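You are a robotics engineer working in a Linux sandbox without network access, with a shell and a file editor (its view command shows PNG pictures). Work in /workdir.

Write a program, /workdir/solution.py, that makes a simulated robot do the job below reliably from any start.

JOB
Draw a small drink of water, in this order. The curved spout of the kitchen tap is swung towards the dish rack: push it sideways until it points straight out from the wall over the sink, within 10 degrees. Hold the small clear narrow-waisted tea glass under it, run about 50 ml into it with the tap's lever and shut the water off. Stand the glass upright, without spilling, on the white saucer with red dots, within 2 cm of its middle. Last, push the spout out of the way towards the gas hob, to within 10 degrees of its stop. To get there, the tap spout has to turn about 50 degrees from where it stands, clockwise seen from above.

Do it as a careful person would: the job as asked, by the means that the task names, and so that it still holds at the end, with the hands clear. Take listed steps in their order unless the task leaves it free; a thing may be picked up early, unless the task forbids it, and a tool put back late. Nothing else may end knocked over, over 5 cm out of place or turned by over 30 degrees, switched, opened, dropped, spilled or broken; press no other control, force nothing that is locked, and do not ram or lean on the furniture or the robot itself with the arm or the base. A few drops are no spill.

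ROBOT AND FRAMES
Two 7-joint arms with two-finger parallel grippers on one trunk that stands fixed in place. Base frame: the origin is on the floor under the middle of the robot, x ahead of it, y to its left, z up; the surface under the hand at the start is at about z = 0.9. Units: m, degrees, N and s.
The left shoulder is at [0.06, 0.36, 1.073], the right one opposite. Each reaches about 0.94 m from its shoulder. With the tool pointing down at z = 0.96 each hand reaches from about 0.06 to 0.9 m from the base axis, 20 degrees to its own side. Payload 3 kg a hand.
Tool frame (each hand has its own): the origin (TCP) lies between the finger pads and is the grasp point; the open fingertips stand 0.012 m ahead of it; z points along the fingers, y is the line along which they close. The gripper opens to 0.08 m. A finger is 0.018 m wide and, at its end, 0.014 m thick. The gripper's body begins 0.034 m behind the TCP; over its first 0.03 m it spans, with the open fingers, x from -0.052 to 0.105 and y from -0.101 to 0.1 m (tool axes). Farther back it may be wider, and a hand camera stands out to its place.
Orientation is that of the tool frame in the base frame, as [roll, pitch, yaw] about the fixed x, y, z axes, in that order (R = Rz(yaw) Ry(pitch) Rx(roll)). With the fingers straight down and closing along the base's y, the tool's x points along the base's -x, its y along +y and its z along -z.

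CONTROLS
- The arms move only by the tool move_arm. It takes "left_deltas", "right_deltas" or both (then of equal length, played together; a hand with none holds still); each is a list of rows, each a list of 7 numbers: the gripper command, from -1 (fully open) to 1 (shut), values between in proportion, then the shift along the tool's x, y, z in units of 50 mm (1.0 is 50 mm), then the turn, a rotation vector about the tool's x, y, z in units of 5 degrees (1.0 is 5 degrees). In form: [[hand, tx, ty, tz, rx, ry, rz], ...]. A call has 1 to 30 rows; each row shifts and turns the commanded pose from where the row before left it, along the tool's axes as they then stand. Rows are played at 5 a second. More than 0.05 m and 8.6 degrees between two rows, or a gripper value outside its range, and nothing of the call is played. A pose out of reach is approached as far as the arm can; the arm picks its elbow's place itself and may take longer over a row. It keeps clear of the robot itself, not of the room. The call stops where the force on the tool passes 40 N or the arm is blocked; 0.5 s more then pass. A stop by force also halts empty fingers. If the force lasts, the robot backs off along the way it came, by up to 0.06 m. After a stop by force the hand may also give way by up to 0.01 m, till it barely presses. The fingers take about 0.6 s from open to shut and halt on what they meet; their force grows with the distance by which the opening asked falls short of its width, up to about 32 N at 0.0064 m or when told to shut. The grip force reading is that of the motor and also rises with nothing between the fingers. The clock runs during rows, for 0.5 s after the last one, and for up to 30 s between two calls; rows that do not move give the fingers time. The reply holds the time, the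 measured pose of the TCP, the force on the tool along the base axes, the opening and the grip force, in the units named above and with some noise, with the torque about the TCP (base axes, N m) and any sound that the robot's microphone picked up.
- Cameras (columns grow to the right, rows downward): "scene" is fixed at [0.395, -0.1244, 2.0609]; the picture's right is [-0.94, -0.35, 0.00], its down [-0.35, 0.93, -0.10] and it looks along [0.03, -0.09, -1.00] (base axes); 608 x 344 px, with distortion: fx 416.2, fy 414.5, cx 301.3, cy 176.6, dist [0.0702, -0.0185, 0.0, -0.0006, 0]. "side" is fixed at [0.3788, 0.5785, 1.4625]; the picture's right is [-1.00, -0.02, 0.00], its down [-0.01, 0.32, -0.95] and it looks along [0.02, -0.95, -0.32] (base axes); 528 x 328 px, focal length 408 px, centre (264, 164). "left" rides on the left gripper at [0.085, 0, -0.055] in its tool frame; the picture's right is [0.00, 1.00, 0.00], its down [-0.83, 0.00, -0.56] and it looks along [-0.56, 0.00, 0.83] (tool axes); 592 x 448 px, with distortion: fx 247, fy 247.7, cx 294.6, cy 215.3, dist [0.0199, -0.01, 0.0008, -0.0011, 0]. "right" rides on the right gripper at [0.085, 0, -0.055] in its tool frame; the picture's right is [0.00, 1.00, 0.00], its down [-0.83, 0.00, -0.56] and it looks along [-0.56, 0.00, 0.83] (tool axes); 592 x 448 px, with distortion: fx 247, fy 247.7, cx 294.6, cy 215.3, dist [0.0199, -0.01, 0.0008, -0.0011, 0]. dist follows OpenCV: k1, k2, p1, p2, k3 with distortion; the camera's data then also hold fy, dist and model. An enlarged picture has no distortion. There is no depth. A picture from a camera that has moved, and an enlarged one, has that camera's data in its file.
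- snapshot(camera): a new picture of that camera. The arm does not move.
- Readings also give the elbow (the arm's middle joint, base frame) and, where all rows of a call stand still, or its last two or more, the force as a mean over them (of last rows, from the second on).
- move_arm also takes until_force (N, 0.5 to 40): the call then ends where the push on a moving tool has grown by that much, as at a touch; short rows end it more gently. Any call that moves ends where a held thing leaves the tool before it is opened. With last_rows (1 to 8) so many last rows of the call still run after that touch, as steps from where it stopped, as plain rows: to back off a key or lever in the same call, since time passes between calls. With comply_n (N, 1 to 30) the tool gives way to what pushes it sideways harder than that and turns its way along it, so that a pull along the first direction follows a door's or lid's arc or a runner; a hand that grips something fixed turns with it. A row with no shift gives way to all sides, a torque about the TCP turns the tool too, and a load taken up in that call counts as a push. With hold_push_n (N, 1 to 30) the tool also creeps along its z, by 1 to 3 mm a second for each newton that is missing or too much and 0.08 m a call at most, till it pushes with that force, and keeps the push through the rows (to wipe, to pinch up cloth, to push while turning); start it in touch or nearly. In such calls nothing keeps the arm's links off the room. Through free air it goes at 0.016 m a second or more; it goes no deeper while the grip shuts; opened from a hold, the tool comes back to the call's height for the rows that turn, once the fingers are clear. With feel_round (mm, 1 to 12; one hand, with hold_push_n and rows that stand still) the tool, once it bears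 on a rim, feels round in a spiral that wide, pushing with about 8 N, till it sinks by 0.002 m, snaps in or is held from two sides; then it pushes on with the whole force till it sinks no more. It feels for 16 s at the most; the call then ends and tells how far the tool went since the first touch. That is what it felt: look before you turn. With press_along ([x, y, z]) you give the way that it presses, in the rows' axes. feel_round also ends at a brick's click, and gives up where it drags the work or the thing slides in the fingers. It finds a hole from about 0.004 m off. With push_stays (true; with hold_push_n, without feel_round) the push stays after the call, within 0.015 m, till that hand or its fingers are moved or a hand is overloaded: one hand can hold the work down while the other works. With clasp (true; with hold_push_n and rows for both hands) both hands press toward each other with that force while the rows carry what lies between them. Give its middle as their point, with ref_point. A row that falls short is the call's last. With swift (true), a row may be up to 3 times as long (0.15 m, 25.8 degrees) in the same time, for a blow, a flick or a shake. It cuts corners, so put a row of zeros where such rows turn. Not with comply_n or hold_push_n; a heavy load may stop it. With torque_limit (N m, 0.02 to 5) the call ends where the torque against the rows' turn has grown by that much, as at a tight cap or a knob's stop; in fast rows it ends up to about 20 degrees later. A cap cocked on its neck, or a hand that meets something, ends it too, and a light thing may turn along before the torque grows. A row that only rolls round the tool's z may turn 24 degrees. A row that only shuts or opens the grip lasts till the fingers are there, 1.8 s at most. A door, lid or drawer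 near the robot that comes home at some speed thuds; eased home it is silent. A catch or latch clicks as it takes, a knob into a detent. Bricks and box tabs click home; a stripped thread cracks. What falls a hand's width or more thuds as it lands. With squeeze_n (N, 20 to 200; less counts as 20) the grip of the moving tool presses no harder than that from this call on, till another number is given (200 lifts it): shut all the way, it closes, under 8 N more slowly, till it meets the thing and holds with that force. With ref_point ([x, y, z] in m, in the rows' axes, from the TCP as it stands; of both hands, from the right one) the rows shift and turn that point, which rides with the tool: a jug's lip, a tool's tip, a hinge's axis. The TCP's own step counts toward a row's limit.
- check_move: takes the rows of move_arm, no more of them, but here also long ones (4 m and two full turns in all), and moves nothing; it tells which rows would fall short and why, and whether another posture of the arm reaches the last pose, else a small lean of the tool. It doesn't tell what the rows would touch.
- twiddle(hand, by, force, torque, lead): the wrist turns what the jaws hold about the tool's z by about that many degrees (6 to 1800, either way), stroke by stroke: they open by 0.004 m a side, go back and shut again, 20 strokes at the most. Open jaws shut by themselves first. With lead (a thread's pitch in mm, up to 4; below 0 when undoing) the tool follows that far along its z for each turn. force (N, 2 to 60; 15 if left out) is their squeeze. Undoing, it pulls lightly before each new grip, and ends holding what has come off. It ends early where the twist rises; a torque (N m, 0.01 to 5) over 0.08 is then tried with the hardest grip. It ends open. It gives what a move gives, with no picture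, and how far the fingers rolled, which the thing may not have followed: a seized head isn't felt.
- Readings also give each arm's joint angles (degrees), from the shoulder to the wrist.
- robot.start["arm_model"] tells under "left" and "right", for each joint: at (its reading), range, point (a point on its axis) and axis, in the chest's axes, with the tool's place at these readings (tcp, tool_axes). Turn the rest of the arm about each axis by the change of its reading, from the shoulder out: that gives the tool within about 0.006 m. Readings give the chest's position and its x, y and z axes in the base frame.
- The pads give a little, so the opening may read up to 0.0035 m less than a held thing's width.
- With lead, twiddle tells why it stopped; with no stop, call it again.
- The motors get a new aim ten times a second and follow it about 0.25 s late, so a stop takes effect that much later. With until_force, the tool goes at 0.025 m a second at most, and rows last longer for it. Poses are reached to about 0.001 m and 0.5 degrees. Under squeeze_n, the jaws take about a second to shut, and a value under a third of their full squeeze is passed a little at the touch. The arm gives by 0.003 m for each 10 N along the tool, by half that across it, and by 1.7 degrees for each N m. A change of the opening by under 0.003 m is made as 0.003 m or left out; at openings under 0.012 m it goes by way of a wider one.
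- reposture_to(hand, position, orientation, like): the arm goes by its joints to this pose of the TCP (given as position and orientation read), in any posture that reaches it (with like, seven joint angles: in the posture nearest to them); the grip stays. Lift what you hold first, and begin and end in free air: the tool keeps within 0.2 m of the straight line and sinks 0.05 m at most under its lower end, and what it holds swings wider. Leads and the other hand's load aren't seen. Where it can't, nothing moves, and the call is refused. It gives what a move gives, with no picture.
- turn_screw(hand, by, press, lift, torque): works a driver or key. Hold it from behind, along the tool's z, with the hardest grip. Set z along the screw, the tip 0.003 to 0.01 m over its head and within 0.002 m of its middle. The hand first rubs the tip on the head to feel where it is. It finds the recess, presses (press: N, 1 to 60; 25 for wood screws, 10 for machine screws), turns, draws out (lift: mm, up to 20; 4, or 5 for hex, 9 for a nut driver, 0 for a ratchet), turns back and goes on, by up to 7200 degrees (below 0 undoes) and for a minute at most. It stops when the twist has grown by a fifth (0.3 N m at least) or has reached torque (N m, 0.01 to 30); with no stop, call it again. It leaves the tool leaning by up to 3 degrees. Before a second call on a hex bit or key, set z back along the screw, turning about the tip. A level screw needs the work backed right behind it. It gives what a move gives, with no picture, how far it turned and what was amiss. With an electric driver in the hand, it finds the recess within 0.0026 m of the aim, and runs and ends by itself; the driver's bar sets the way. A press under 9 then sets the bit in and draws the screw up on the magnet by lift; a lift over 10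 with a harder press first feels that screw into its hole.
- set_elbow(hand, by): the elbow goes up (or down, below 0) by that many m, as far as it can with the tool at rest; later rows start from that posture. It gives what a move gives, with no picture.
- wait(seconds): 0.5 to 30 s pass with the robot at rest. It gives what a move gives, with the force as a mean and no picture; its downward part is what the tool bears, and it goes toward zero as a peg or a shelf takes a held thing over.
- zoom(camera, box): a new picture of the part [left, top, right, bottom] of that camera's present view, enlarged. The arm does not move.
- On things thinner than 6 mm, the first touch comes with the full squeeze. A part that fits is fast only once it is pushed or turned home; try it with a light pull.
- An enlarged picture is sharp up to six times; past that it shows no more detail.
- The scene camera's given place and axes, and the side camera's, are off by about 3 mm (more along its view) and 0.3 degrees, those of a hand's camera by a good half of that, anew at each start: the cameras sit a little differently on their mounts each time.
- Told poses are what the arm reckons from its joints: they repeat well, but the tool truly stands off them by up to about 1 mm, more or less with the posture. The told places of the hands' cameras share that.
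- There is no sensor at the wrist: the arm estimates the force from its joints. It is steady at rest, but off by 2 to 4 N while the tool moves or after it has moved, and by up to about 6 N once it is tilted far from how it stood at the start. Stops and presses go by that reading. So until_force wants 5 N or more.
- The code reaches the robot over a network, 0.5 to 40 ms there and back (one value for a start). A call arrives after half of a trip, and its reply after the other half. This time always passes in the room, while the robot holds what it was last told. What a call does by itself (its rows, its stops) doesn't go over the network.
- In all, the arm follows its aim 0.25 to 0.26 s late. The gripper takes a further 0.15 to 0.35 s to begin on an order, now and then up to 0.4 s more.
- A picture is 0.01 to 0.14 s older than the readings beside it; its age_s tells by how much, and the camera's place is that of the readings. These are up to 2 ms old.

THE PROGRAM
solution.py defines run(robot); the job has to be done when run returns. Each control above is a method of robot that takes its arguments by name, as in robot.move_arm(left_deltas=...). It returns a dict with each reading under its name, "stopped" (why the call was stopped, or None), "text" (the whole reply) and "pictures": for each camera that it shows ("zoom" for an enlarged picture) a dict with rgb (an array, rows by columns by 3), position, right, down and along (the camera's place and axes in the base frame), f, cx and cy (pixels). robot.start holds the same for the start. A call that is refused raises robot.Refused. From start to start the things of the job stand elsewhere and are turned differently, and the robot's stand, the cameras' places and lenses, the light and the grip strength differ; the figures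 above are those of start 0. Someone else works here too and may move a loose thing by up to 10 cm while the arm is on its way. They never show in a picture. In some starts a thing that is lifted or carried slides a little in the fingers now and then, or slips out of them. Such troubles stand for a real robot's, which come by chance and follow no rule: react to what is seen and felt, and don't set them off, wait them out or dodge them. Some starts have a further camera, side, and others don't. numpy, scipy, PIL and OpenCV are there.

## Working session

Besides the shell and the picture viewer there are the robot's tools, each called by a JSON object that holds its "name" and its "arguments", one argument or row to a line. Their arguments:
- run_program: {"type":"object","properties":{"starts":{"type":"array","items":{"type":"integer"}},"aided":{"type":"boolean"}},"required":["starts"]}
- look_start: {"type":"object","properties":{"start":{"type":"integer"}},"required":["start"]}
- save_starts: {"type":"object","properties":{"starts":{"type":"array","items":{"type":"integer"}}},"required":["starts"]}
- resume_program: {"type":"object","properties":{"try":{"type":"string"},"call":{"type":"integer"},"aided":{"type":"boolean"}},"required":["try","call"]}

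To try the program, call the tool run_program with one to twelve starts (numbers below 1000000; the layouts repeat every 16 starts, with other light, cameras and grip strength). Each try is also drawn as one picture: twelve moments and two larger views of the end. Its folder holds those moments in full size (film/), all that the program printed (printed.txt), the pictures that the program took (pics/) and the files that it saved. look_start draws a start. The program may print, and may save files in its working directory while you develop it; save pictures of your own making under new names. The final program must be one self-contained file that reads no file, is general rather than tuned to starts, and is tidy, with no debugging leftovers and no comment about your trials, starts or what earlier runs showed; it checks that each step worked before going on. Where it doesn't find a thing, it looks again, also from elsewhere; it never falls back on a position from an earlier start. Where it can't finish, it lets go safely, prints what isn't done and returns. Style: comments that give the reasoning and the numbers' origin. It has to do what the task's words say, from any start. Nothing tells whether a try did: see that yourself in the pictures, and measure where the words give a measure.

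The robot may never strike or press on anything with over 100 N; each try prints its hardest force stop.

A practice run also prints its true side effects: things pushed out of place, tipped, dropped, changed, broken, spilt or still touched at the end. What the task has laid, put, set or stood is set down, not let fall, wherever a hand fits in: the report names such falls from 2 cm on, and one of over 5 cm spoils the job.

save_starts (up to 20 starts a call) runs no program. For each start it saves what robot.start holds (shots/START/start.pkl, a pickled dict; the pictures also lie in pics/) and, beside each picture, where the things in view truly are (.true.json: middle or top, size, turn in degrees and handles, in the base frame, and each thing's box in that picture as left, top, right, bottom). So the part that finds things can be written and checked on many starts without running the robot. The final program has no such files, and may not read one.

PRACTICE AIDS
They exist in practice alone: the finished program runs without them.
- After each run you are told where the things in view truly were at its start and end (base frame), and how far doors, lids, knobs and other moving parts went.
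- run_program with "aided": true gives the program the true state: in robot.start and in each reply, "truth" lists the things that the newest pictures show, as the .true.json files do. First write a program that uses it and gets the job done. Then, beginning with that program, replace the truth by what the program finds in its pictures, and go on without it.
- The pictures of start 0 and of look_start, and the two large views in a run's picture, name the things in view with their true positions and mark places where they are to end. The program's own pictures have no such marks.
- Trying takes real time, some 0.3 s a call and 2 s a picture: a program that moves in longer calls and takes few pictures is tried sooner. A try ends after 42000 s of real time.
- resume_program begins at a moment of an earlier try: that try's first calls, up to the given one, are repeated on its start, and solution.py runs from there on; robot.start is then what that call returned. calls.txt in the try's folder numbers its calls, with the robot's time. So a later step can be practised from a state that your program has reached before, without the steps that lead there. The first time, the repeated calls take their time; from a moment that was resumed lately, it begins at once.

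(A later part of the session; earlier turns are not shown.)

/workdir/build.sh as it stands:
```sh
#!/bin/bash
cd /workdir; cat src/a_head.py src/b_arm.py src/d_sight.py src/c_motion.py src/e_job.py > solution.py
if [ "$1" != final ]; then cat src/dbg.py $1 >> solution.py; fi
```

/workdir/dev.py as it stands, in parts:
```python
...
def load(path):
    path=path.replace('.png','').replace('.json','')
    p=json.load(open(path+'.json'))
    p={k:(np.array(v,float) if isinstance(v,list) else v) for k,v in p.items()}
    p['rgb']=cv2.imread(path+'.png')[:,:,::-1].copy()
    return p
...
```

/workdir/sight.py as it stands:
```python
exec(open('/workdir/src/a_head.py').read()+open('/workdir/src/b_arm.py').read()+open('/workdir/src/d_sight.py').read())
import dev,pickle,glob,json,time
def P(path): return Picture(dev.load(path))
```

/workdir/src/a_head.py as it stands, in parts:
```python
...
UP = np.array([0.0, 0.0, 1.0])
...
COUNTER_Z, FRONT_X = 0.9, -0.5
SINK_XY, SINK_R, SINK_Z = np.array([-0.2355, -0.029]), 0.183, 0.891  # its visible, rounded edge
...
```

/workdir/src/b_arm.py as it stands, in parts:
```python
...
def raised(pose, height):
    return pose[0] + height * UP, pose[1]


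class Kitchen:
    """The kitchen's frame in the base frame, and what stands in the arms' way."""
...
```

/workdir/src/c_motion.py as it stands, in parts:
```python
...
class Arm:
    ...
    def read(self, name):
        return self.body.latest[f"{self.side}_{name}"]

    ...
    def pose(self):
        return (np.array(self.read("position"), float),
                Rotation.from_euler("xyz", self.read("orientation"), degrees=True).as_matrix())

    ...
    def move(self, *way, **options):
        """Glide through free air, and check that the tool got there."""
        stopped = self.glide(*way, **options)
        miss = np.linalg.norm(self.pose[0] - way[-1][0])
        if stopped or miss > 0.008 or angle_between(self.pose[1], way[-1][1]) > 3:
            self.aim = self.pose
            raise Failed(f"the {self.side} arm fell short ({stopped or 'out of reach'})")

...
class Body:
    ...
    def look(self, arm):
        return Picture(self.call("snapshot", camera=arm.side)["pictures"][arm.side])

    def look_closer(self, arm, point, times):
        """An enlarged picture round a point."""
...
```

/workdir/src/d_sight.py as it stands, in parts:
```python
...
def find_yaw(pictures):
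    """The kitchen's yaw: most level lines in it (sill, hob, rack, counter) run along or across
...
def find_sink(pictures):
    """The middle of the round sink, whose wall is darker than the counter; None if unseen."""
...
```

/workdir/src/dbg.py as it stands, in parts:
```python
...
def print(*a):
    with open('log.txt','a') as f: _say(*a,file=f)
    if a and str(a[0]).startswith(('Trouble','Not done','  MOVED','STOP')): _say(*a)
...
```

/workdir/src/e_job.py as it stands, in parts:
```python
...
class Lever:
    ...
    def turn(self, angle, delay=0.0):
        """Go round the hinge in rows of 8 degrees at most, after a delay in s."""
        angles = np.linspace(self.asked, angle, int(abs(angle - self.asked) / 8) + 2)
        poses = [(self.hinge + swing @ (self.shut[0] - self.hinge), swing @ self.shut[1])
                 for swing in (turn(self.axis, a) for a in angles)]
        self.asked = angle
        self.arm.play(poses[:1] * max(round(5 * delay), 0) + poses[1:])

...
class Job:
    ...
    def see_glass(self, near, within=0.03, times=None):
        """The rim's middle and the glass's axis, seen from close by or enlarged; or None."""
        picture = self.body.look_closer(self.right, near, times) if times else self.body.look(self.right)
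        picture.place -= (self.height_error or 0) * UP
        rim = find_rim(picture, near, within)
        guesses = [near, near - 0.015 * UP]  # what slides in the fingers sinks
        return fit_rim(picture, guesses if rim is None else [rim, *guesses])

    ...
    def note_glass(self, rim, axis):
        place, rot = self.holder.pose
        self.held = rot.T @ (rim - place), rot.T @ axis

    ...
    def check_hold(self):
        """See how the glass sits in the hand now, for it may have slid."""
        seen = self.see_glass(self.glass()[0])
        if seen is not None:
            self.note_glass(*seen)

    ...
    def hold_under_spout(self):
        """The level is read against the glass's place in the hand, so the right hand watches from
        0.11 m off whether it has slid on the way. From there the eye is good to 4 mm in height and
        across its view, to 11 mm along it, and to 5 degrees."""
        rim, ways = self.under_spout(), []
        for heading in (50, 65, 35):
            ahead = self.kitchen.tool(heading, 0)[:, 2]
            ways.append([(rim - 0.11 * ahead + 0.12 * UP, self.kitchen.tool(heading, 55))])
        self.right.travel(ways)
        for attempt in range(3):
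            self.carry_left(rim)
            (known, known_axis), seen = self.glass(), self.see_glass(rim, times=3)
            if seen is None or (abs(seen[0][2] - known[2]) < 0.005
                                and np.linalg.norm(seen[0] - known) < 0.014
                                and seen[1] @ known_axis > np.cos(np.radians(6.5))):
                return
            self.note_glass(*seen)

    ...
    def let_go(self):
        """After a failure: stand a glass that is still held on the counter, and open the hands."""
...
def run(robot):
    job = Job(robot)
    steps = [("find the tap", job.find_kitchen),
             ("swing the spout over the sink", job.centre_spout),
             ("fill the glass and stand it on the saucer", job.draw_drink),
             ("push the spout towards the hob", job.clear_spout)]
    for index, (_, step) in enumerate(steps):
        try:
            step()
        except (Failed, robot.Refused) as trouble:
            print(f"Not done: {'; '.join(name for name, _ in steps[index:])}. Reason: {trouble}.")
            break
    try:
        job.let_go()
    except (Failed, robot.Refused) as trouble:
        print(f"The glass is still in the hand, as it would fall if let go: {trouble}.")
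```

{"name": "run_program", "arguments": {
  "starts": [119,37,22,45,105],
  "aided": true
}}

```text
start 119: the program ran to its end; ended at 84 s after 60 calls; force stops 0; side effects: tea glass is still touched; picture: runs/036_start119/film.png
truly, at the start (base frame, m): tap spout middle [0.688, -0.224, 1.117], turned to 50.0 degrees (shut -35.0, open 50.0); tea glass middle [0.32, -0.552, 0.943], turned -65.0 degrees; tea saucer middle [0.356, -0.366, 0.908], turned -2.0 degrees; serving spoon middle [0.58, -0.571, 1.005], turned 119.0 degrees; glass wall cupboard door middle [0.528, -0.371, 1.754], turned to 0.0 degrees (shut 0.0, open 92.0)
truly, at the end (base frame, m): tap spout middle [0.654, -0.154, 1.117], turned to 2.4 degrees (shut -35.0, open 50.0); tea glass middle [0.567, -0.161, 0.98], turned -100.0 degrees; tea saucer middle [0.356, -0.366, 0.908], turned -2.0 degrees; kitchen tap lever middle [0.694, -0.221, 0.967], turned to -0.0 degrees (shut 0.0, open 48.0); soap pump middle [0.75, -0.305, 1.06], slid to -0.0 (shut 0.0, open 0.014); washing-up liquid dispenser middle [0.765, -0.305, 0.968], turned -90.0 degrees; sink caddy middle [0.765, -0.35, 0.927], turned -90.0 degrees; jar of pepper paste middle [0.63, -0.45, 0.95], turned -94.0 degrees; dish sponge middle [0.765, -0.395, 0.921]; silk posy in foam middle [0.74, 0.11, 1.026], turned -90.0 degrees; lace pot middle [0.74, 0.108, 0.963], turned -90.0 degrees; serving spoon middle [0.58, -0.571, 1.005], turned 119.0 degrees; serving spoon middle [0.623, -0.574, 1.009], turned 34.0 degrees; blue dish cloth middle [0.374, 0.167, 0.916], its own corners [[0.287, 0.197, 0.901], [0.335, 0.097, 0.902], [0.454, 0.079, 0.901], [0.414, 0.279, 0.924]], 51% lying open; cutlery cup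 middle [0.6, -0.585, 0.967], turned -90.0 degrees; serving spoon middle [0.601, -0.606, 1.003], turned -82.0 degrees
truly, parts that move: tap spout turns from -35 (shut) to 50 (open) degrees: 50 at the start, 2.4 to 50 on the way, 2.4 at the end; glass wall cupboard door turns from 0 (shut) to 92 (open) degrees: 0 at the start, 0 to 0 on the way, 0 at the end; hob spark button slides from 0 (shut) to 3 (open) mm: -0 at the start, -0 to -0 on the way, -0 at the end; front left hob knob turns from 0 (shut) to 160 (open) degrees: 0 at the start, 0 to 0 on the way, 0 at the end; back left hob knob turns from 0 (shut) to 160 (open) degrees: 0 at the start, 0 to 0 on the way, 0 at the end; front right hob knob turns from 0 (shut) to 160 (open) degrees: 0 at the start, 0 to 0 on the way, 0 at the end; back right hob knob turns from 0 (shut) to 160 (open) degrees: 0 at the start, 0 to 0 on the way, 0 at the end; hob drawer slides from 0 (shut) to 379 (open) mm: 0 at the start, 0 to 0 on the way, 0 at the end

start 37: the program ran to its end; ended at 91 s after 65 calls; force stops 0; side effects: tea glass is still touched; picture: runs/036_start37/film.png
truly, at the start (base frame, m): tap spout middle [0.688, -0.173, 1.117], turned to 50.0 degrees (shut -35.0, open 50.0); tea glass middle [0.413, -0.634, 0.943], turned 53.0 degrees; tea saucer middle [0.303, -0.569, 0.908], turned -92.0 degrees; serving spoon middle [0.58, -0.521, 1.005], turned 119.0 degrees; serving spoon middle [0.624, -0.524, 1.009], turned 34.0 degrees; serving spoon middle [0.602, -0.556, 1.003], turned -82.0 degrees; glass wall cupboard door middle [0.528, -0.321, 1.754], turned to 0.0 degrees (shut 0.0, open 92.0)
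truly, at the end (base frame, m): tap spout middle [0.654, -0.103, 1.117], turned to 1.8 degrees (shut -35.0, open 50.0); tea glass middle [0.569, -0.101, 0.981], turned 167.0 degrees; tea saucer middle [0.303, -0.569, 0.908], turned -92.0 degrees; kitchen tap lever middle [0.694, -0.17, 0.967], turned to -0.0 degrees (shut 0.0, open 48.0); soap pump middle [0.75, -0.255, 1.06], slid to -0.0 (shut 0.0, open 0.014); washing-up liquid dispenser middle [0.765, -0.255, 0.968], turned -90.0 degrees; sink caddy middle [0.765, -0.3, 0.927], turned -90.0 degrees; jar of pepper paste middle [0.63, -0.4, 0.95], turned -94.0 degrees; silk posy in foam middle [0.74, 0.16, 1.026], turned -90.0 degrees; lace pot middle [0.74, 0.158, 0.963], turned -90.0 degrees; dish sponge middle [0.765, -0.345, 0.921]; serving spoon middle [0.58, -0.521, 1.005], turned 119.0 degrees; serving spoon middle [0.624, -0.524, 1.009], turned 34.0 degrees; blue dish cloth middle [0.374, 0.217, 0.916], its own corners [[0.287, 0.247, 0.901], [0.335, 0.147, 0.902], [0.454, 0.129, 0.901], [0.414, 0.329, 0.924]], 51% lying open; cutlery cup middle [0.6, -0.535, 0.967], turned -90.0 degrees; serving spoon middle [0.602, -0.556, 1.003], turned -82.0 degrees
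truly, parts that move: tap spout turns from -35 (shut) to 50 (open) degrees: 50 at the start, 1.8 to 50 on the way, 1.8 at the end; glass wall cupboard door turns from 0 (shut) to 92 (open) degrees: 0 at the start, 0 to 0 on the way, 0 at the end; front left hob knob turns from 0 (shut) to 160 (open) degrees: 0 at the start, 0 to 0 on the way, 0 at the end; hob spark button slides from 0 (shut) to 3 (open) mm: -0 at the start, -0 to -0 on the way, -0 at the end; back left hob knob turns from 0 (shut) to 160 (open) degrees: 0 at the start, 0 to 0 on the way, 0 at the end; front right hob knob turns from 0 (shut) to 160 (open) degrees: 0 at the start, 0 to 0 on the way, 0 at the end; back right hob knob turns from 0 (shut) to 160 (open) degrees: 0 at the start, 0 to 0 on the way, 0 at the end; soap pump slides from 0 (shut) to 14 (open) mm: -0 at the start, -0 to -0 on the way, -0 at the end
  MOVED #22 pick_glass free [-53. -28.   0.] tilt 0

start 22: the program ran to its end; ended at 90 s after 64 calls; force stops 0; side effects: tea glass is still touched; picture: runs/036_start22/film.png
truly, at the start (base frame, m): tap spout middle [0.688, -0.173, 1.117], turned to 50.0 degrees (shut -35.0, open 50.0); tea glass middle [0.291, -0.608, 0.943], turned 163.0 degrees; tea saucer middle [0.469, -0.362, 0.908], turned -15.0 degrees; glass wall cupboard door middle [0.528, -0.321, 1.754], turned to 0.0 degrees (shut 0.0, open 92.0); serving spoon middle [0.58, -0.521, 1.005], turned 119.0 degrees
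truly, at the end (base frame, m): tap spout middle [0.654, -0.101, 1.117], turned to 0.9 degrees (shut -35.0, open 50.0); tea glass middle [0.567, -0.101, 0.98], turned 98.0 degrees; tea saucer middle [0.469, -0.362, 0.908], turned -15.0 degrees; kitchen tap lever middle [0.694, -0.17, 0.967], turned to -0.0 degrees (shut 0.0, open 48.0); soap pump middle [0.75, -0.255, 1.06], slid to -0.0 (shut 0.0, open 0.014); washing-up liquid dispenser middle [0.765, -0.255, 0.968], turned -90.0 degrees; sink caddy middle [0.765, -0.3, 0.927], turned -90.0 degrees; jar of pepper paste middle [0.63, -0.4, 0.95], turned -94.0 degrees; silk posy in foam middle [0.74, 0.16, 1.026], turned -90.0 degrees; lace pot middle [0.74, 0.158, 0.963], turned -90.0 degrees; dish sponge middle [0.765, -0.345, 0.921]; serving spoon middle [0.58, -0.521, 1.005], turned 119.0 degrees; serving spoon middle [0.624, -0.524, 1.009], turned 34.0 degrees; blue dish cloth middle [0.374, 0.217, 0.916], its own corners [[0.287, 0.247, 0.901], [0.335, 0.147, 0.902], [0.454, 0.129, 0.901], [0.414, 0.329, 0.924]], 51% lying open; cutlery cup middle [0.6, -0.535, 0.967], turned -90.0 degrees; serving spoon middle [0.602, -0.556, 1.003], turned -82.0 degrees
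truly, parts that move: tap spout turns from -35 (shut) to 50 (open) degrees: 50 at the start, 0.9 to 50 on the way, 0.9 at the end; glass wall cupboard door turns from 0 (shut) to 92 (open) degrees: 0 at the start, 0 to 0 on the way, 0 at the end; hob spark button slides from 0 (shut) to 3 (open) mm: -0 at the start, -0 to -0 on the way, -0 at the end; front left hob knob turns from 0 (shut) to 160 (open) degrees: 0 at the start, 0 to 0 on the way, 0 at the end; back left hob knob turns from 0 (shut) to 160 (open) degrees: 0 at the start, 0 to 0 on the way, 0 at the end; front right hob knob turns from 0 (shut) to 160 (open) degrees: 0 at the start, 0 to 0 on the way, 0 at the end; back right hob knob turns from 0 (shut) to 160 (open) degrees: 0 at the start, 0 to 0 on the way, 0 at the end; hob drawer slides from 0 (shut) to 379 (open) mm: 0 at the start, 0 to 0 on the way, 0 at the end

start 45: the program ran to its end; ended at 79 s after 57 calls; force stops 0; side effects: tea glass is still touched; picture: runs/036_start45/film.png
truly, at the start (base frame, m): tap spout middle [0.738, -0.223, 1.117], turned to 50.0 degrees (shut -35.0, open 50.0); tea glass middle [0.479, -0.438, 0.943], turned 112.0 degrees; tea saucer middle [0.409, -0.67, 0.908], turned 21.0 degrees; serving spoon middle [0.63, -0.571, 1.005], turned 119.0 degrees; glass wall cupboard door middle [0.578, -0.371, 1.754], turned to 0.0 degrees (shut 0.0, open 92.0); serving spoon middle [0.674, -0.574, 1.009], turned 34.0 degrees
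truly, at the end (base frame, m): tap spout middle [0.704, -0.15, 1.117], turned to -0.1 degrees (shut -35.0, open 50.0); tea glass middle [0.617, -0.146, 0.98], turned 166.0 degrees; tea saucer middle [0.409, -0.67, 0.908], turned 21.0 degrees; kitchen tap lever middle [0.744, -0.22, 0.967], turned to -0.0 degrees (shut 0.0, open 48.0); soap pump middle [0.8, -0.305, 1.06], slid to -0.0 (shut 0.0, open 0.014); washing-up liquid dispenser middle [0.815, -0.305, 0.968], turned -90.0 degrees; sink caddy middle [0.815, -0.35, 0.927], turned -90.0 degrees; jar of pepper paste middle [0.68, -0.45, 0.95], turned -94.0 degrees; silk posy in foam middle [0.79, 0.11, 1.026], turned -90.0 degrees; lace pot middle [0.79, 0.108, 0.963], turned -90.0 degrees; dish sponge middle [0.815, -0.395, 0.921]; serving spoon middle [0.63, -0.571, 1.005], turned 119.0 degrees; serving spoon middle [0.674, -0.574, 1.009], turned 34.0 degrees; blue dish cloth middle [0.424, 0.167, 0.916], its own corners [[0.337, 0.197, 0.901], [0.385, 0.097, 0.902], [0.504, 0.079, 0.901], [0.464, 0.279, 0.924]], 51% lying open; cutlery cup middle [0.65, -0.585, 0.967], turned -90.0 degrees; serving spoon middle [0.652, -0.606, 1.003], turned -82.0 degrees
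truly, parts that move: tap spout turns from -35 (shut) to 50 (open) degrees: 50 at the start, -0.1 to 50 on the way, -0.1 at the end; glass wall cupboard door turns from 0 (shut) to 92 (open) degrees: 0 at the start, 0 to 0 on the way, 0 at the end; front left hob knob turns from 0 (shut) to 160 (open) degrees: 0 at the start, 0 to 0 on the way, 0 at the end; hob spark button slides from 0 (shut) to 3 (open) mm: -0 at the start, -0 to -0 on the way, -0 at the end; back left hob knob turns from 0 (shut) to 160 (open) degrees: 0 at the start, 0 to 0 on the way, 0 at the end; front right hob knob turns from 0 (shut) to 160 (open) degrees: 0 at the start, 0 to 0 on the way, 0 at the end; back right hob knob turns from 0 (shut) to 160 (open) degrees: 0 at the start, 0 to 0 on the way, 0 at the end; hob drawer slides from 0 (shut) to 379 (open) mm: 0 at the start, 0 to 0 on the way, 0 at the end

start 105: the program ran to its end; ended at 86 s after 58 calls; force stops 0; side effects: tea glass is still touched; picture: runs/036_start105/film.png
truly, at the start (base frame, m): tap spout middle [0.638, -0.273, 1.117], turned to 50.0 degrees (shut -35.0, open 50.0); tea glass middle [0.475, -0.467, 0.943], turned 73.0 degrees; tea saucer middle [0.333, -0.634, 0.908], turned 101.0 degrees; serving spoon middle [0.53, -0.621, 1.005], turned 119.0 degrees; serving spoon middle [0.574, -0.624, 1.009], turned 34.0 degrees; serving spoon middle [0.552, -0.656, 1.003], turned -82.0 degrees; glass wall cupboard door middle [0.478, -0.421, 1.754], turned to 0.0 degrees (shut 0.0, open 92.0)
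truly, at the end (base frame, m): tap spout middle [0.604, -0.203, 1.117], turned to 2.0 degrees (shut -35.0, open 50.0); tea glass middle [0.516, -0.203, 0.98], turned -171.0 degrees; tea saucer middle [0.333, -0.634, 0.908], turned 101.0 degrees; kitchen tap lever middle [0.644, -0.27, 0.967], turned to -0.0 degrees (shut 0.0, open 48.0); soap pump middle [0.7, -0.355, 1.06], slid to -0.0 (shut 0.0, open 0.014); washing-up liquid dispenser middle [0.715, -0.355, 0.968], turned -90.0 degrees; sink caddy middle [0.715, -0.4, 0.927], turned -90.0 degrees; jar of pepper paste middle [0.58, -0.5, 0.95], turned -94.0 degrees; silk posy in foam middle [0.69, 0.06, 1.026], turned -90.0 degrees; lace pot middle [0.69, 0.058, 0.963], turned -90.0 degrees; dish sponge middle [0.715, -0.445, 0.921]; serving spoon middle [0.53, -0.621, 1.005], turned 119.0 degrees; serving spoon middle [0.574, -0.624, 1.009], turned 34.0 degrees; blue dish cloth middle [0.324, 0.117, 0.916], its own corners [[0.237, 0.147, 0.901], [0.285, 0.047, 0.902], [0.404, 0.029, 0.901], [0.364, 0.229, 0.924]], 51% lying open; cutlery cup middle [0.55, -0.635, 0.967], turned -90.0 degrees; serving spoon middle [0.552, -0.656, 1.003], turned -82.0 degrees
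truly, parts that move: tap spout turns from -35 (shut) to 50 (open) degrees: 50 at the start, 2 to 50 on the way, 2 at the end; glass wall cupboard door turns from 0 (shut) to 92 (open) degrees: 0 at the start, 0 to 0 on the way, 0 at the end; hob spark button slides from 0 (shut) to 3 (open) mm: -0 at the start, -0 to -0 on the way, -0 at the end; front left hob knob turns from 0 (shut) to 160 (open) degrees: 0 at the start, 0 to 0 on the way, 0 at the end; back left hob knob turns from 0 (shut) to 160 (open) degrees: 0 at the start, 0 to 0 on the way, 0 at the end; front right hob knob turns from 0 (shut) to 160 (open) degrees: 0 at the start, 0 to 0 on the way, 0 at the end; back right hob knob turns from 0 (shut) to 160 (open) degrees: 0 at the start, 0 to 0 on the way, 0 at the end; soap pump slides from 0 (shut) to 14 (open) mm: -0 at the start, -0 to -0 on the way, -0 at the end
```

```bash
cd /workdir && for s in 119 37 22 45 105; do echo == $s; sed -n '/== fill_glass/,$p' runs/036_start$s/log.txt | grep -E "fit_rim|times" | sed -E "s/.*'err', //; s/ [0-9.]+$//" | tr '\n' ' '; echo; done; ls runs/036_start119/pics | tail -8; cat runs/036_start119/pics/$(ls runs/036_start119/pics | grep zoom | grep json | grep -v true | head -1)
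```

```text
== 119
([0.9, 2.9, 1.3])), 'tilt 1.1', 1) times None ([-2.6, -1. ,  0.7])), 'tilt 9.4', 1) times ([0.5, 2.4, 1.7])), 'tilt 1.2', 1) times ([1. , 2.9, 1.2])), 'tilt 1.0', 1) 
== 37
([ 1.5, -1.9, -0.2])), 'tilt 0.4', 1) times None ([ 2.6, -1.2, -2.3])), 'tilt 2.7', 1) times ([ 1.6, -1.8, -1.1])), 'tilt 0.4', 1) times ([ 1.5, -1.8, -1.1])), 'tilt 0.5', 1) 
== 22
([-0.2, -2.2, -0.1])), 'tilt 0.5', 1) times None ([-0. , -2.1, -0.7])), 'tilt 2.9', 1) times ([-0.3, -2.3, -0. ])), 'tilt 0.4', 1) times ([-0.3, -2.1, -0. ])), 'tilt 0.5', 1) 
== 45
([-0.1, -0.2, -0.8])), 'tilt 3.4', 3) times None    fit_rim None times ([-0.4,  0.4, -0.8])), 'tilt 3.5', 3) times ([-0.3,  0.7, -0.9])), 'tilt 3.3', 3) 
== 105
([1.1, 1.8, 0.1])), 'tilt 0.6', 0) times None ([-2.3, -2.7,  2.5])), 'tilt 4.0', 0) times ([1. , 1.8, 0.1])), 'tilt 0.8', 0) times ([1. , 1.7, 0.1])), 'tilt 0.5', 0) 
071_right.json
071_right.png
072_zoom.json
072_zoom.png
073_right.json
073_right.png
074_zoom.json
074_zoom.png
{"position": [0.4315, -0.3163, 1.1383], "right": [-0.766, 0.6429, 0.001], "down": [0.2284, 0.2706, 0.9352], "along": [0.601, 0.7166, -0.354], "f": 744.7, "cx": 301.7, "cy": 332.4, "age_s": 0.044}
```

```bash
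cd /workdir && python3 - <<'E'
p='src/e_job.py'
s=open(p).read()
old='''        0.11 m off whether it has slid on the way. From there the eye is good to 4 mm in height and
        across its view, to 11 mm along it, and to 5 degrees."""
'''
new='''        0.11 m off whether it has slid on the way. From there the gilding is 2 pixels wide and its
        far half fades out; enlarged three times, it gives the rim to 3 mm and 1 degree."""
'''
assert old in s; s=s.replace(old,new)
old='''            if seen is None or (abs(seen[0][2] - known[2]) < 0.005
                                and np.linalg.norm(seen[0] - known) < 0.014
                                and seen[1] @ known_axis > np.cos(np.radians(6.5))):
'''
new='''            if seen is None or (abs(seen[0][2] - known[2]) < 0.004
                                and np.linalg.norm(seen[0] - known) < 0.008
                                and seen[1] @ known_axis > np.cos(np.radians(4))):
'''
assert old in s; s=s.replace(old,new)
old='''        picture = self.body.look_closer(self.right, near, times) if times else self.body.look(self.right)
'''
new='''        body = self.body
        picture = body.look_closer(self.right, near, times) if times else body.look(self.right)
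'''
assert old in s; s=s.replace(old,new)
open(p,'w').write(s)
E
python3 - <<'E'
import pickle
from sight import *
s=pickle.load(open('shots/116/start.pkl','rb'))
d='runs/033_start116'
s0=[P(d+'/pics/000_%s.png'%x) for x in('left','right')]
sink,yaw=find_sink(s0),find_yaw(s0); T=(sink-turn(UP,yaw)[:2,:2]@SINK_XY).tolist()
extra={k:s[k] for k in('arm_model','chest position','chest axes')}
open('x_resume.py','w').write('''

EXTRA=%r
def _fk(self):
    self.kitchen=self.body.kitchen=Kitchen(%r,%r); self.kitchen.spout_angle=0.0
    self.height_error=0.0
    r=self.right; r.opening=0; r.has_glass=True; self.holder=r
    self.note_glass(r.pose[0]+0.008*UP,UP)
Job.find_kitchen=_fk
Job.centre_spout=lambda self:None
_pg=Job.pick_glass
def _once(self,rim=None):
    Job.pick_glass=_pg
    self.first_place=np.r_[self.right.pose[0][:2],COUNTER_Z]
    self.right.move(raised(self.right.aim,1.028-self.right.aim[0][2]),speed=0.06)
    self.check_hold()
Job.pick_glass=_once
_run=run
def run(robot):
    for k,v in EXTRA.items(): robot.start.setdefault(k,v)
    _run(robot)
'''%(extra,T,float(yaw)))
E
./build.sh x_resume.py; python3 -c "import solution"
```

```text
(no output)
```

{"name": "resume_program", "arguments": {
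  "try": "033_start116",
  "call": 30,
  "aided": true
}}

```text
start 116: the program ran to its end; ended at 210 s after 126 calls; force stops 0; side effects: none; picture: runs/037_start116/film.png
truly, at the start (base frame, m): tap spout middle [0.638, -0.223, 1.117], turned to 50.0 degrees (shut -35.0, open 50.0); tea glass middle [0.335, -0.478, 0.943], turned -122.0 degrees; tea saucer middle [0.321, -0.604, 0.908], turned 171.0 degrees; serving spoon middle [0.53, -0.571, 1.005], turned 119.0 degrees; serving spoon middle [0.574, -0.574, 1.009], turned 34.0 degrees; serving spoon middle [0.552, -0.606, 1.003], turned -82.0 degrees; glass wall cupboard door middle [0.478, -0.371, 1.754], turned to 0.0 degrees (shut 0.0, open 92.0)
truly, at the end (base frame, m): tap spout middle [0.617, -0.102, 1.117], turned to -30.3 degrees (shut -35.0, open 50.0); tea glass middle [0.324, -0.607, 0.948], turned -119.0 degrees; tea saucer middle [0.321, -0.604, 0.908], turned 171.0 degrees; blue dish cloth middle [0.324, 0.167, 0.916], its own corners [[0.237, 0.197, 0.901], [0.285, 0.097, 0.902], [0.404, 0.079, 0.901], [0.364, 0.279, 0.924]], 51% lying open; front right hob knob middle [0.555, 0.325, 0.97], turned to 0.0 degrees (shut 0.0, open 160.0); kitchen tap lever middle [0.644, -0.22, 0.967], turned to -0.0 degrees (shut 0.0, open 48.0); silk posy in foam middle [0.69, 0.11, 1.026], turned -90.0 degrees; lace pot middle [0.69, 0.108, 0.963], turned -90.0 degrees; back right hob knob middle [0.64, 0.325, 0.97], turned to 0.0 degrees (shut 0.0, open 160.0); soap pump middle [0.7, -0.305, 1.06], slid to -0.0 (shut 0.0, open 0.014); steel soup pot lid middle [0.405, 0.505, 1.089], turned -90.0 degrees; steel soup pot middle [0.405, 0.505, 1.027], turned -90.0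 degrees; washing-up liquid dispenser middle [0.715, -0.305, 0.968], turned -90.0 degrees
truly, parts that move: tap spout turns from -35 (shut) to 50 (open) degrees: 50 at the start, -30.3 to 50 on the way, -30.3 at the end; glass wall cupboard door turns from 0 (shut) to 92 (open) degrees: 0 at the start, 0 to 0 on the way, 0 at the end; front left hob knob turns from 0 (shut) to 160 (open) degrees: 0 at the start, 0 to 0 on the way, 0 at the end; hob spark button slides from 0 (shut) to 3 (open) mm: -0 at the start, -0 to -0 on the way, -0 at the end; back left hob knob turns from 0 (shut) to 160 (open) degrees: 0 at the start, 0 to 0 on the way, 0 at the end; front right hob knob turns from 0 (shut) to 160 (open) degrees: 0 at the start, 0 to 0 on the way, 0 at the end; back right hob knob turns from 0 (shut) to 160 (open) degrees: 0 at the start, 0 to 0 on the way, 0 at the end; soap pump slides from 0 (shut) to 14 (open) mm: -0 at the start, -0 to -0 on the way, -0 at the end
STOP #1 stopped in row 7 (right hand): the held thing left the tool; the commanded pose is now the measured one []
Trouble: the glass slipped out of the fingers; looking for it.
```

```bash
cd /workdir && head -26 runs/037_start116/log.txt | cut -c1-200; python3 t65.py 'runs/037*' 2>&1 | tail -1
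```

```text
#1 48.6 move r [0.3347, -0.476, 1.0269] F [-0.2, -0.3, 0.2] w 0.0422 0.1 q [48, -78, -60, 153, -50, 98, -124]  ([0.325, -0.475, 0.945], 6) stopped in row 7 (right hand): the held thing left the tool; 
STOP #1 stopped in row 7 (right hand): the held thing left the tool; the commanded pose is now the measured one []
Trouble: the glass slipped out of the fingers; looking for it.
== release
#2 51.8 move r [0.335, -0.4759, 1.0269] F [0.6, -0.7, 1.0] w 0.0795 0.0 q [48, -78, -60, 153, -49, 98, -124]  ([0.32, -0.475, 0.943], 0)  
#3 53.9 move r [0.3349, -0.4763, 1.0871] F [0.5, 0.8, 1.2] w 0.0795 0.1 q [50, -77, -52, 147, -42, 104, -124]  ([0.32, -0.475, 0.943], 0)  
== park_left
#4 54.8 repo l [0.3834, 0.1219, 1.1402] F [2.4, -1.1, -2.3] w 0.08 0.1 q [-15, -38, 24, 152, 76, 84, -116] dq 0.1 ([0.32, -0.475, 0.943], 0)  
#5 55.5 move l [0.3832, 0.1207, 1.1404] F [2.2, -1.1, -1.6] w 0.08 0.0 q [-15, -38, 24, 152, 76, 84, -116]  ([0.32, -0.475, 0.943], 0)  
== pick_glass
#6 57.0 repo r [0.3081, -0.5117, 1.1248] F [0.2, -1.4, 1.3] w 0.0795 0.1 q [35, -72, -44, 146, -37, 101, -93] dq 1.9 ([0.32, -0.475, 0.943], 0)  
#7 58.6 repo r [0.2789, -0.5355, 1.1595] F [-0.5, -0.5, -0.1] w 0.0795 0.0 q [25, -72, -38, 144, -34, 102, -58] dq 1.4 ([0.32, -0.475, 0.943], 0)  
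#8 60.0 repo r [0.2525, -0.548, 1.1901] F [-0.1, -1.2, -0.1] w 0.0795 0.0 q [11, -68, -31, 143, -28, 100, -27] dq 0.3 ([0.32, -0.475, 0.943], 0)  
#9 60.7 move r [0.2525, -0.5493, 1.1898] F [-0.2, -0.8, 1.3] w 0.0795 0.0 q [11, -68, -31, 143, -29, 100, -28]  ([0.32, -0.475, 0.943], 0)  
   find_rim (([ 0.3215, -0.4727,  0.986 ]), 'err', ([1.5, 2.3, 0.5])) 0.00
#11 64.8 repo r [0.2738, -0.5397, 1.1464] F [0.7, -0.7, -0.4] w 0.0795 0.1 q [24, -72, -39, 146, -35, 101, -59] dq 0.4 ([0.32, -0.475, 0.943], 0)  
#12 66.3 repo r [0.2991, -0.5145, 1.0981] F [1.0, -2.6, -0.5] w 0.0795 0.1 q [35, -76, -47, 150, -40, 101, -92] dq 1.2 ([0.32, -0.475, 0.943], 0)  
#13 67.8 repo r [0.3217, -0.4726, 1.0477] F [1.0, -0.8, 0.7] w 0.0795 0.1 q [47, -80, -55, 153, -46, 101, -124] dq 2.5 ([0.32, -0.475, 0.943], 0)  
#14 68.5 move r [0.3214, -0.473, 1.0479] F [0.6, -0.3, 0.7] w 0.0795 0.0 q [47, -80, -55, 153, -46, 101, -124]  ([0.32, -0.475, 0.943], 0)  
#15 69.4 move r [0.3214, -0.473, 1.0479] F [1.0, -0.2, 0.7] w 0.0795 0.0 q [47, -80, -55, 153, -46, 101, -124]  ([0.32, -0.475, 0.943], 0)  
   fit_rim ((([ 0.3191, -0.4724,  0.9857]), 'err', ([-0.9,  2.6,  0.2])), 'tilt 1.1', 0) 0.00
#17 72.1 move r [0.3192, -0.473, 1.0086] F [-0.3, -1.4, 0.4] w 0.0795 0.0 q [44, -80, -61, 157, -51, 97, -125]  ([0.32, -0.475, 0.943], 0)  
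   fit_rim ((([ 0.3198, -0.4726,  0.9865]), 'err', ([-0.2,  2.4,  1. ])), 'tilt 0.7', 0) 0.00
#19 74.3 move r [0.3194, -0.4728, 0.9792] F [-0.7, -1.6, 1.7] w 0.0795 0.0 q [44, -80, -65, 159, -55, 94, -124]  ([0.32, -0.475, 0.943], 0)  
   fit_rim ((([ 0.3199, -0.4727,  0.9869]), 'err', ([-0.1,  2.3,  1.4])), 'tilt 0.5', 0) 0.00
#21 76.7 move r [0.3194, -0.4728, 0.9793] F [-0.6, -1.9, 1.4] w 0.0507 30.5 q [44, -80, -65, 159, -55, 94, -124]  ([0.32, -0.474, 0.944], 1)  
FileNotFoundError: [Errno 2] No such file or directory: 'runs/037_start116/pics/000_left.json'
```

```bash
cd /workdir && python3 - <<'E'
p='src/e_job.py'
s=open(p).read()
old='''        job.let_go()
    except (Failed, robot.Refused) as trouble:
'''
new='''        job.let_go()
    except Dropped as trouble:
        print(f"Not set down: {trouble}.")
    except (Failed, robot.Refused) as trouble:
'''
assert old in s; s=s.replace(old,new); open(p,'w').write(s)
E
cat > x_belief.py <<'E'

_hus=Job.hold_under_spout
def _h(self):
    sign=1 if self.kitchen.origin[0]<0.72 else -1
    off,axis=self.held; R=turn([0,1,0],9*sign)
    self.held=R@off+[0.003*sign,0,0],R@axis
    _hus(self)
Job.hold_under_spout=_h
E
./build.sh x_belief.py; OMP_NUM_THREADS=1 python3 runmock.py 2 | cut -c1-120
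```

```text
2 None None ok  cpu 16.6 t 139 calls 87 rep 29 etz 0.040 l0:25 r-back r3:33 r0:34 r5:31 l0:15 r0:34 r0:25 r-back r0:34 r
```

{"name": "run_program", "arguments": {
  "starts": [119,31],
  "aided": true
}}

```text
start 119: the program ran to its end; ended at 189 s after 142 calls; force stops 0; side effects: none; picture: runs/038_start119/film.png
truly, at the start (base frame, m): tap spout middle [0.688, -0.224, 1.117], turned to 50.0 degrees (shut -35.0, open 50.0); tea glass middle [0.32, -0.552, 0.943], turned -65.0 degrees; tea saucer middle [0.356, -0.366, 0.908], turned -2.0 degrees; serving spoon middle [0.58, -0.571, 1.005], turned 119.0 degrees; glass wall cupboard door middle [0.528, -0.371, 1.754], turned to 0.0 degrees (shut 0.0, open 92.0)
truly, at the end (base frame, m): tap spout middle [0.665, -0.105, 1.117], turned to -27.9 degrees (shut -35.0, open 50.0); tea glass middle [0.356, -0.367, 0.948], turned -5.0 degrees; tea saucer middle [0.356, -0.366, 0.908], turned -2.0 degrees; blue dish cloth middle [0.374, 0.167, 0.916], its own corners [[0.287, 0.197, 0.901], [0.335, 0.097, 0.902], [0.454, 0.079, 0.901], [0.414, 0.279, 0.924]], 51% lying open; front left hob knob middle [0.435, 0.325, 0.97], turned to 0.0 degrees (shut 0.0, open 160.0); back left hob knob middle [0.52, 0.325, 0.97], turned to 0.0 degrees (shut 0.0, open 160.0); silk posy in foam middle [0.74, 0.11, 1.026], turned -90.0 degrees; lace pot middle [0.74, 0.108, 0.963], turned -90.0 degrees; back right hob knob middle [0.69, 0.325, 0.97], turned to 0.0 degrees (shut 0.0, open 160.0); kitchen tap lever middle [0.694, -0.221, 0.967], turned to -0.0 degrees (shut 0.0, open 48.0); steel soup pot lid middle [0.455, 0.505, 1.089], turned -90.0 degrees; steel soup pot middle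 [0.455, 0.505, 1.027], turned -90.0 degrees; soap pump middle [0.75, -0.305, 1.06], slid to -0.0 (shut 0.0, open 0.014); hob drawer middle [0.476, 0.329, 0.764], slid to 0.0 (shut 0.0, open 0.379)
truly, parts that move: tap spout turns from -35 (shut) to 50 (open) degrees: 50 at the start, -27.9 to 50 on the way, -27.9 at the end; glass wall cupboard door turns from 0 (shut) to 92 (open) degrees: 0 at the start, 0 to 0 on the way, 0 at the end; hob spark button slides from 0 (shut) to 3 (open) mm: -0 at the start, -0 to -0 on the way, -0 at the end; front left hob knob turns from 0 (shut) to 160 (open) degrees: 0 at the start, 0 to 0 on the way, 0 at the end; back left hob knob turns from 0 (shut) to 160 (open) degrees: 0 at the start, 0 to 0 on the way, 0 at the end; front right hob knob turns from 0 (shut) to 160 (open) degrees: 0 at the start, 0 to 0 on the way, 0 at the end; back right hob knob turns from 0 (shut) to 160 (open) degrees: 0 at the start, 0 to 0 on the way, 0 at the end; hob drawer slides from 0 (shut) to 379 (open) mm: 0 at the start, 0 to 0 on the way, 0 at the end

start 31: the program ran to its end; ended at 191 s after 147 calls; force stops 0; side effects: none; picture: runs/038_start31/film.png
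truly, at the start (base frame, m): tap spout middle [0.638, -0.224, 1.117], turned to 50.0 degrees (shut -35.0, open 50.0); tea glass middle [0.201, -0.568, 0.943], turned 64.0 degrees; tea saucer middle [0.386, -0.415, 0.908], turned 126.0 degrees; serving spoon middle [0.53, -0.571, 1.005], turned 119.0 degrees; serving spoon middle [0.573, -0.574, 1.009], turned 34.0 degrees; glass wall cupboard door middle [0.478, -0.371, 1.754], turned to 0.0 degrees (shut 0.0, open 92.0)
truly, at the end (base frame, m): tap spout middle [0.617, -0.102, 1.117], turned to -30.3 degrees (shut -35.0, open 50.0); tea glass middle [0.391, -0.416, 0.948], turned 93.0 degrees; tea saucer middle [0.386, -0.415, 0.908], turned 126.0 degrees; kitchen tap lever middle [0.644, -0.221, 0.967], turned to -0.0 degrees (shut 0.0, open 48.0); silk posy in foam middle [0.69, 0.11, 1.026], turned -90.0 degrees; lace pot middle [0.69, 0.108, 0.963], turned -90.0 degrees; back right hob knob middle [0.64, 0.325, 0.97], turned to 0.0 degrees (shut 0.0, open 160.0); soap pump middle [0.7, -0.305, 1.06], slid to -0.0 (shut 0.0, open 0.014); washing-up liquid dispenser middle [0.715, -0.305, 0.968], turned -90.0 degrees; hob drawer middle [0.426, 0.329, 0.764], slid to 0.0 (shut 0.0, open 0.379)
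truly, parts that move: tap spout turns from -35 (shut) to 50 (open) degrees: 50 at the start, -30.3 to 50 on the way, -30.3 at the end; glass wall cupboard door turns from 0 (shut) to 92 (open) degrees: 0 at the start, 0 to 0 on the way, 0 at the end; hob spark button slides from 0 (shut) to 3 (open) mm: -0 at the start, -0 to -0 on the way, -0 at the end; front left hob knob turns from 0 (shut) to 160 (open) degrees: 0 at the start, 0 to 0 on the way, 0 at the end; back left hob knob turns from 0 (shut) to 160 (open) degrees: 0 at the start, 0 to 0 on the way, 0 at the end; front right hob knob turns from 0 (shut) to 160 (open) degrees: 0 at the start, 0 to 0 on the way, 0 at the end; back right hob knob turns from 0 (shut) to 160 (open) degrees: 0 at the start, 0 to 0 on the way, 0 at the end; hob drawer slides from 0 (shut) to 379 (open) mm: 0 at the start, 0 to 0 on the way, 0 at the end
STOP deviates #104 [-101.  -68.   31.  143.   29.  100.  -82.]
```

```bash
cd /workdir; for s in 119 31; do echo == $s; sed -n '/== fill_glass/,/rising_level/p' runs/038_start$s/log.txt | grep -E "fit_rim|move l" | sed -E "s/ F \[.*q \[[^]]*\]//" | cut -c1-130; grep find_spout runs/038_start$s/log.txt | tail -3 | tr '\n' ' '; echo; done; python3 t65.py 'runs/038*'; for f in runs/0[23][3-9]*/log.txt runs/03[01]*/log.txt; do grep find_spout $f | tail -1; done | grep -oE ", -[23][0-9.]+\)" | tr -d ',) ' | sort -n | tr '\n' ' '
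```

```text
== 119
#53 82.7 move l [0.5686, -0.1566, 0.9834]  ([0.568, -0.159, 0.977], 8)  
   fit_rim ((([ 0.5693, -0.1604,  1.0185]), 'err', ([ 1.3, -1.4, -1. ])), 'tilt 8.2', 8) 0.00
#56 84.3 move l [0.5665, -0.1565, 0.9875]  ([0.566, -0.16, 0.981], 1)  
   fit_rim ((([ 0.5665, -0.1576,  1.0252]), 'err', ([0.5, 2.4, 1.7])), 'tilt 0.7', 1) 0.00
   find_spout ((0.5), 2.5) 0.00    find_spout ((-0.25), 2.5) 0.00    find_spout ((-30.375), -27.9) 0.00 
== 31
#53 84.1 move l [0.5149, -0.1529, 0.9881]  ([0.516, -0.156, 0.983], 9)  
   fit_rim ((([ 0.5185, -0.1479,  1.0262]), 'err', ([2.5, 8.1, 0.7])), 'tilt 9.4', 9) 0.00
#56 86.0 move l [0.5135, -0.1503, 0.9839]  ([0.515, -0.152, 0.978], 1)  
   fit_rim ((([ 0.5171, -0.1511,  1.0219]), 'err', ([2.1, 0.9, 1.4])), 'tilt 0.3', 1) 0.00
   find_spout ((0.625), 0.5) 0.00    find_spout ((-0.125), 0.5) 0.00    find_spout ((-31.375), -30.3) 0.00 
038_start119 ml by change 51 by edge 48 spout -0.9 fit-program [-1.7 -2.1  2.6] fit-truth [2.  0.6 1.8]
038_start31 ml by change 40 by edge 47 spout -0.6 fit-program [-2.7 -0.8 -0.1] fit-truth [-3.4 -3.7  1.2]
-32.5 -32.5 -32.2 -31.9 -31.2 -31.1 -30.8 -30.5 -30.5 -30.5 -30.4 -30.3 -30.3 -30.1 -30.0 -29.8 -29.4 -29.3 -29.1 -29.1 -29.1 -29.0 -28.8 -28.8 -28.6 -28.6 -27.9 -27.9 -27.5 
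```

```bash
cd /workdir && cat build.sh && wc -l src/*.py && grep -n "SPOUT_STOP" src/*.py
```

```text
#!/bin/bash
cd /workdir; cat src/a_head.py src/b_arm.py src/d_sight.py src/c_motion.py src/e_job.py > solution.py
if [ "$1" != final ]; then cat src/dbg.py $1 >> solution.py; fi
   71 src/a_head.py
  179 src/b_arm.py
  248 src/c_motion.py
  258 src/d_sight.py
   77 src/dbg.py
  522 src/e_job.py
 1355 total
src/a_head.py:49:SPOUT_STOP = -35                       # on the hob's side; 0 is straight out
src/e_job.py:467:        self.swing_spout(SPOUT_STOP + 2.5)
```

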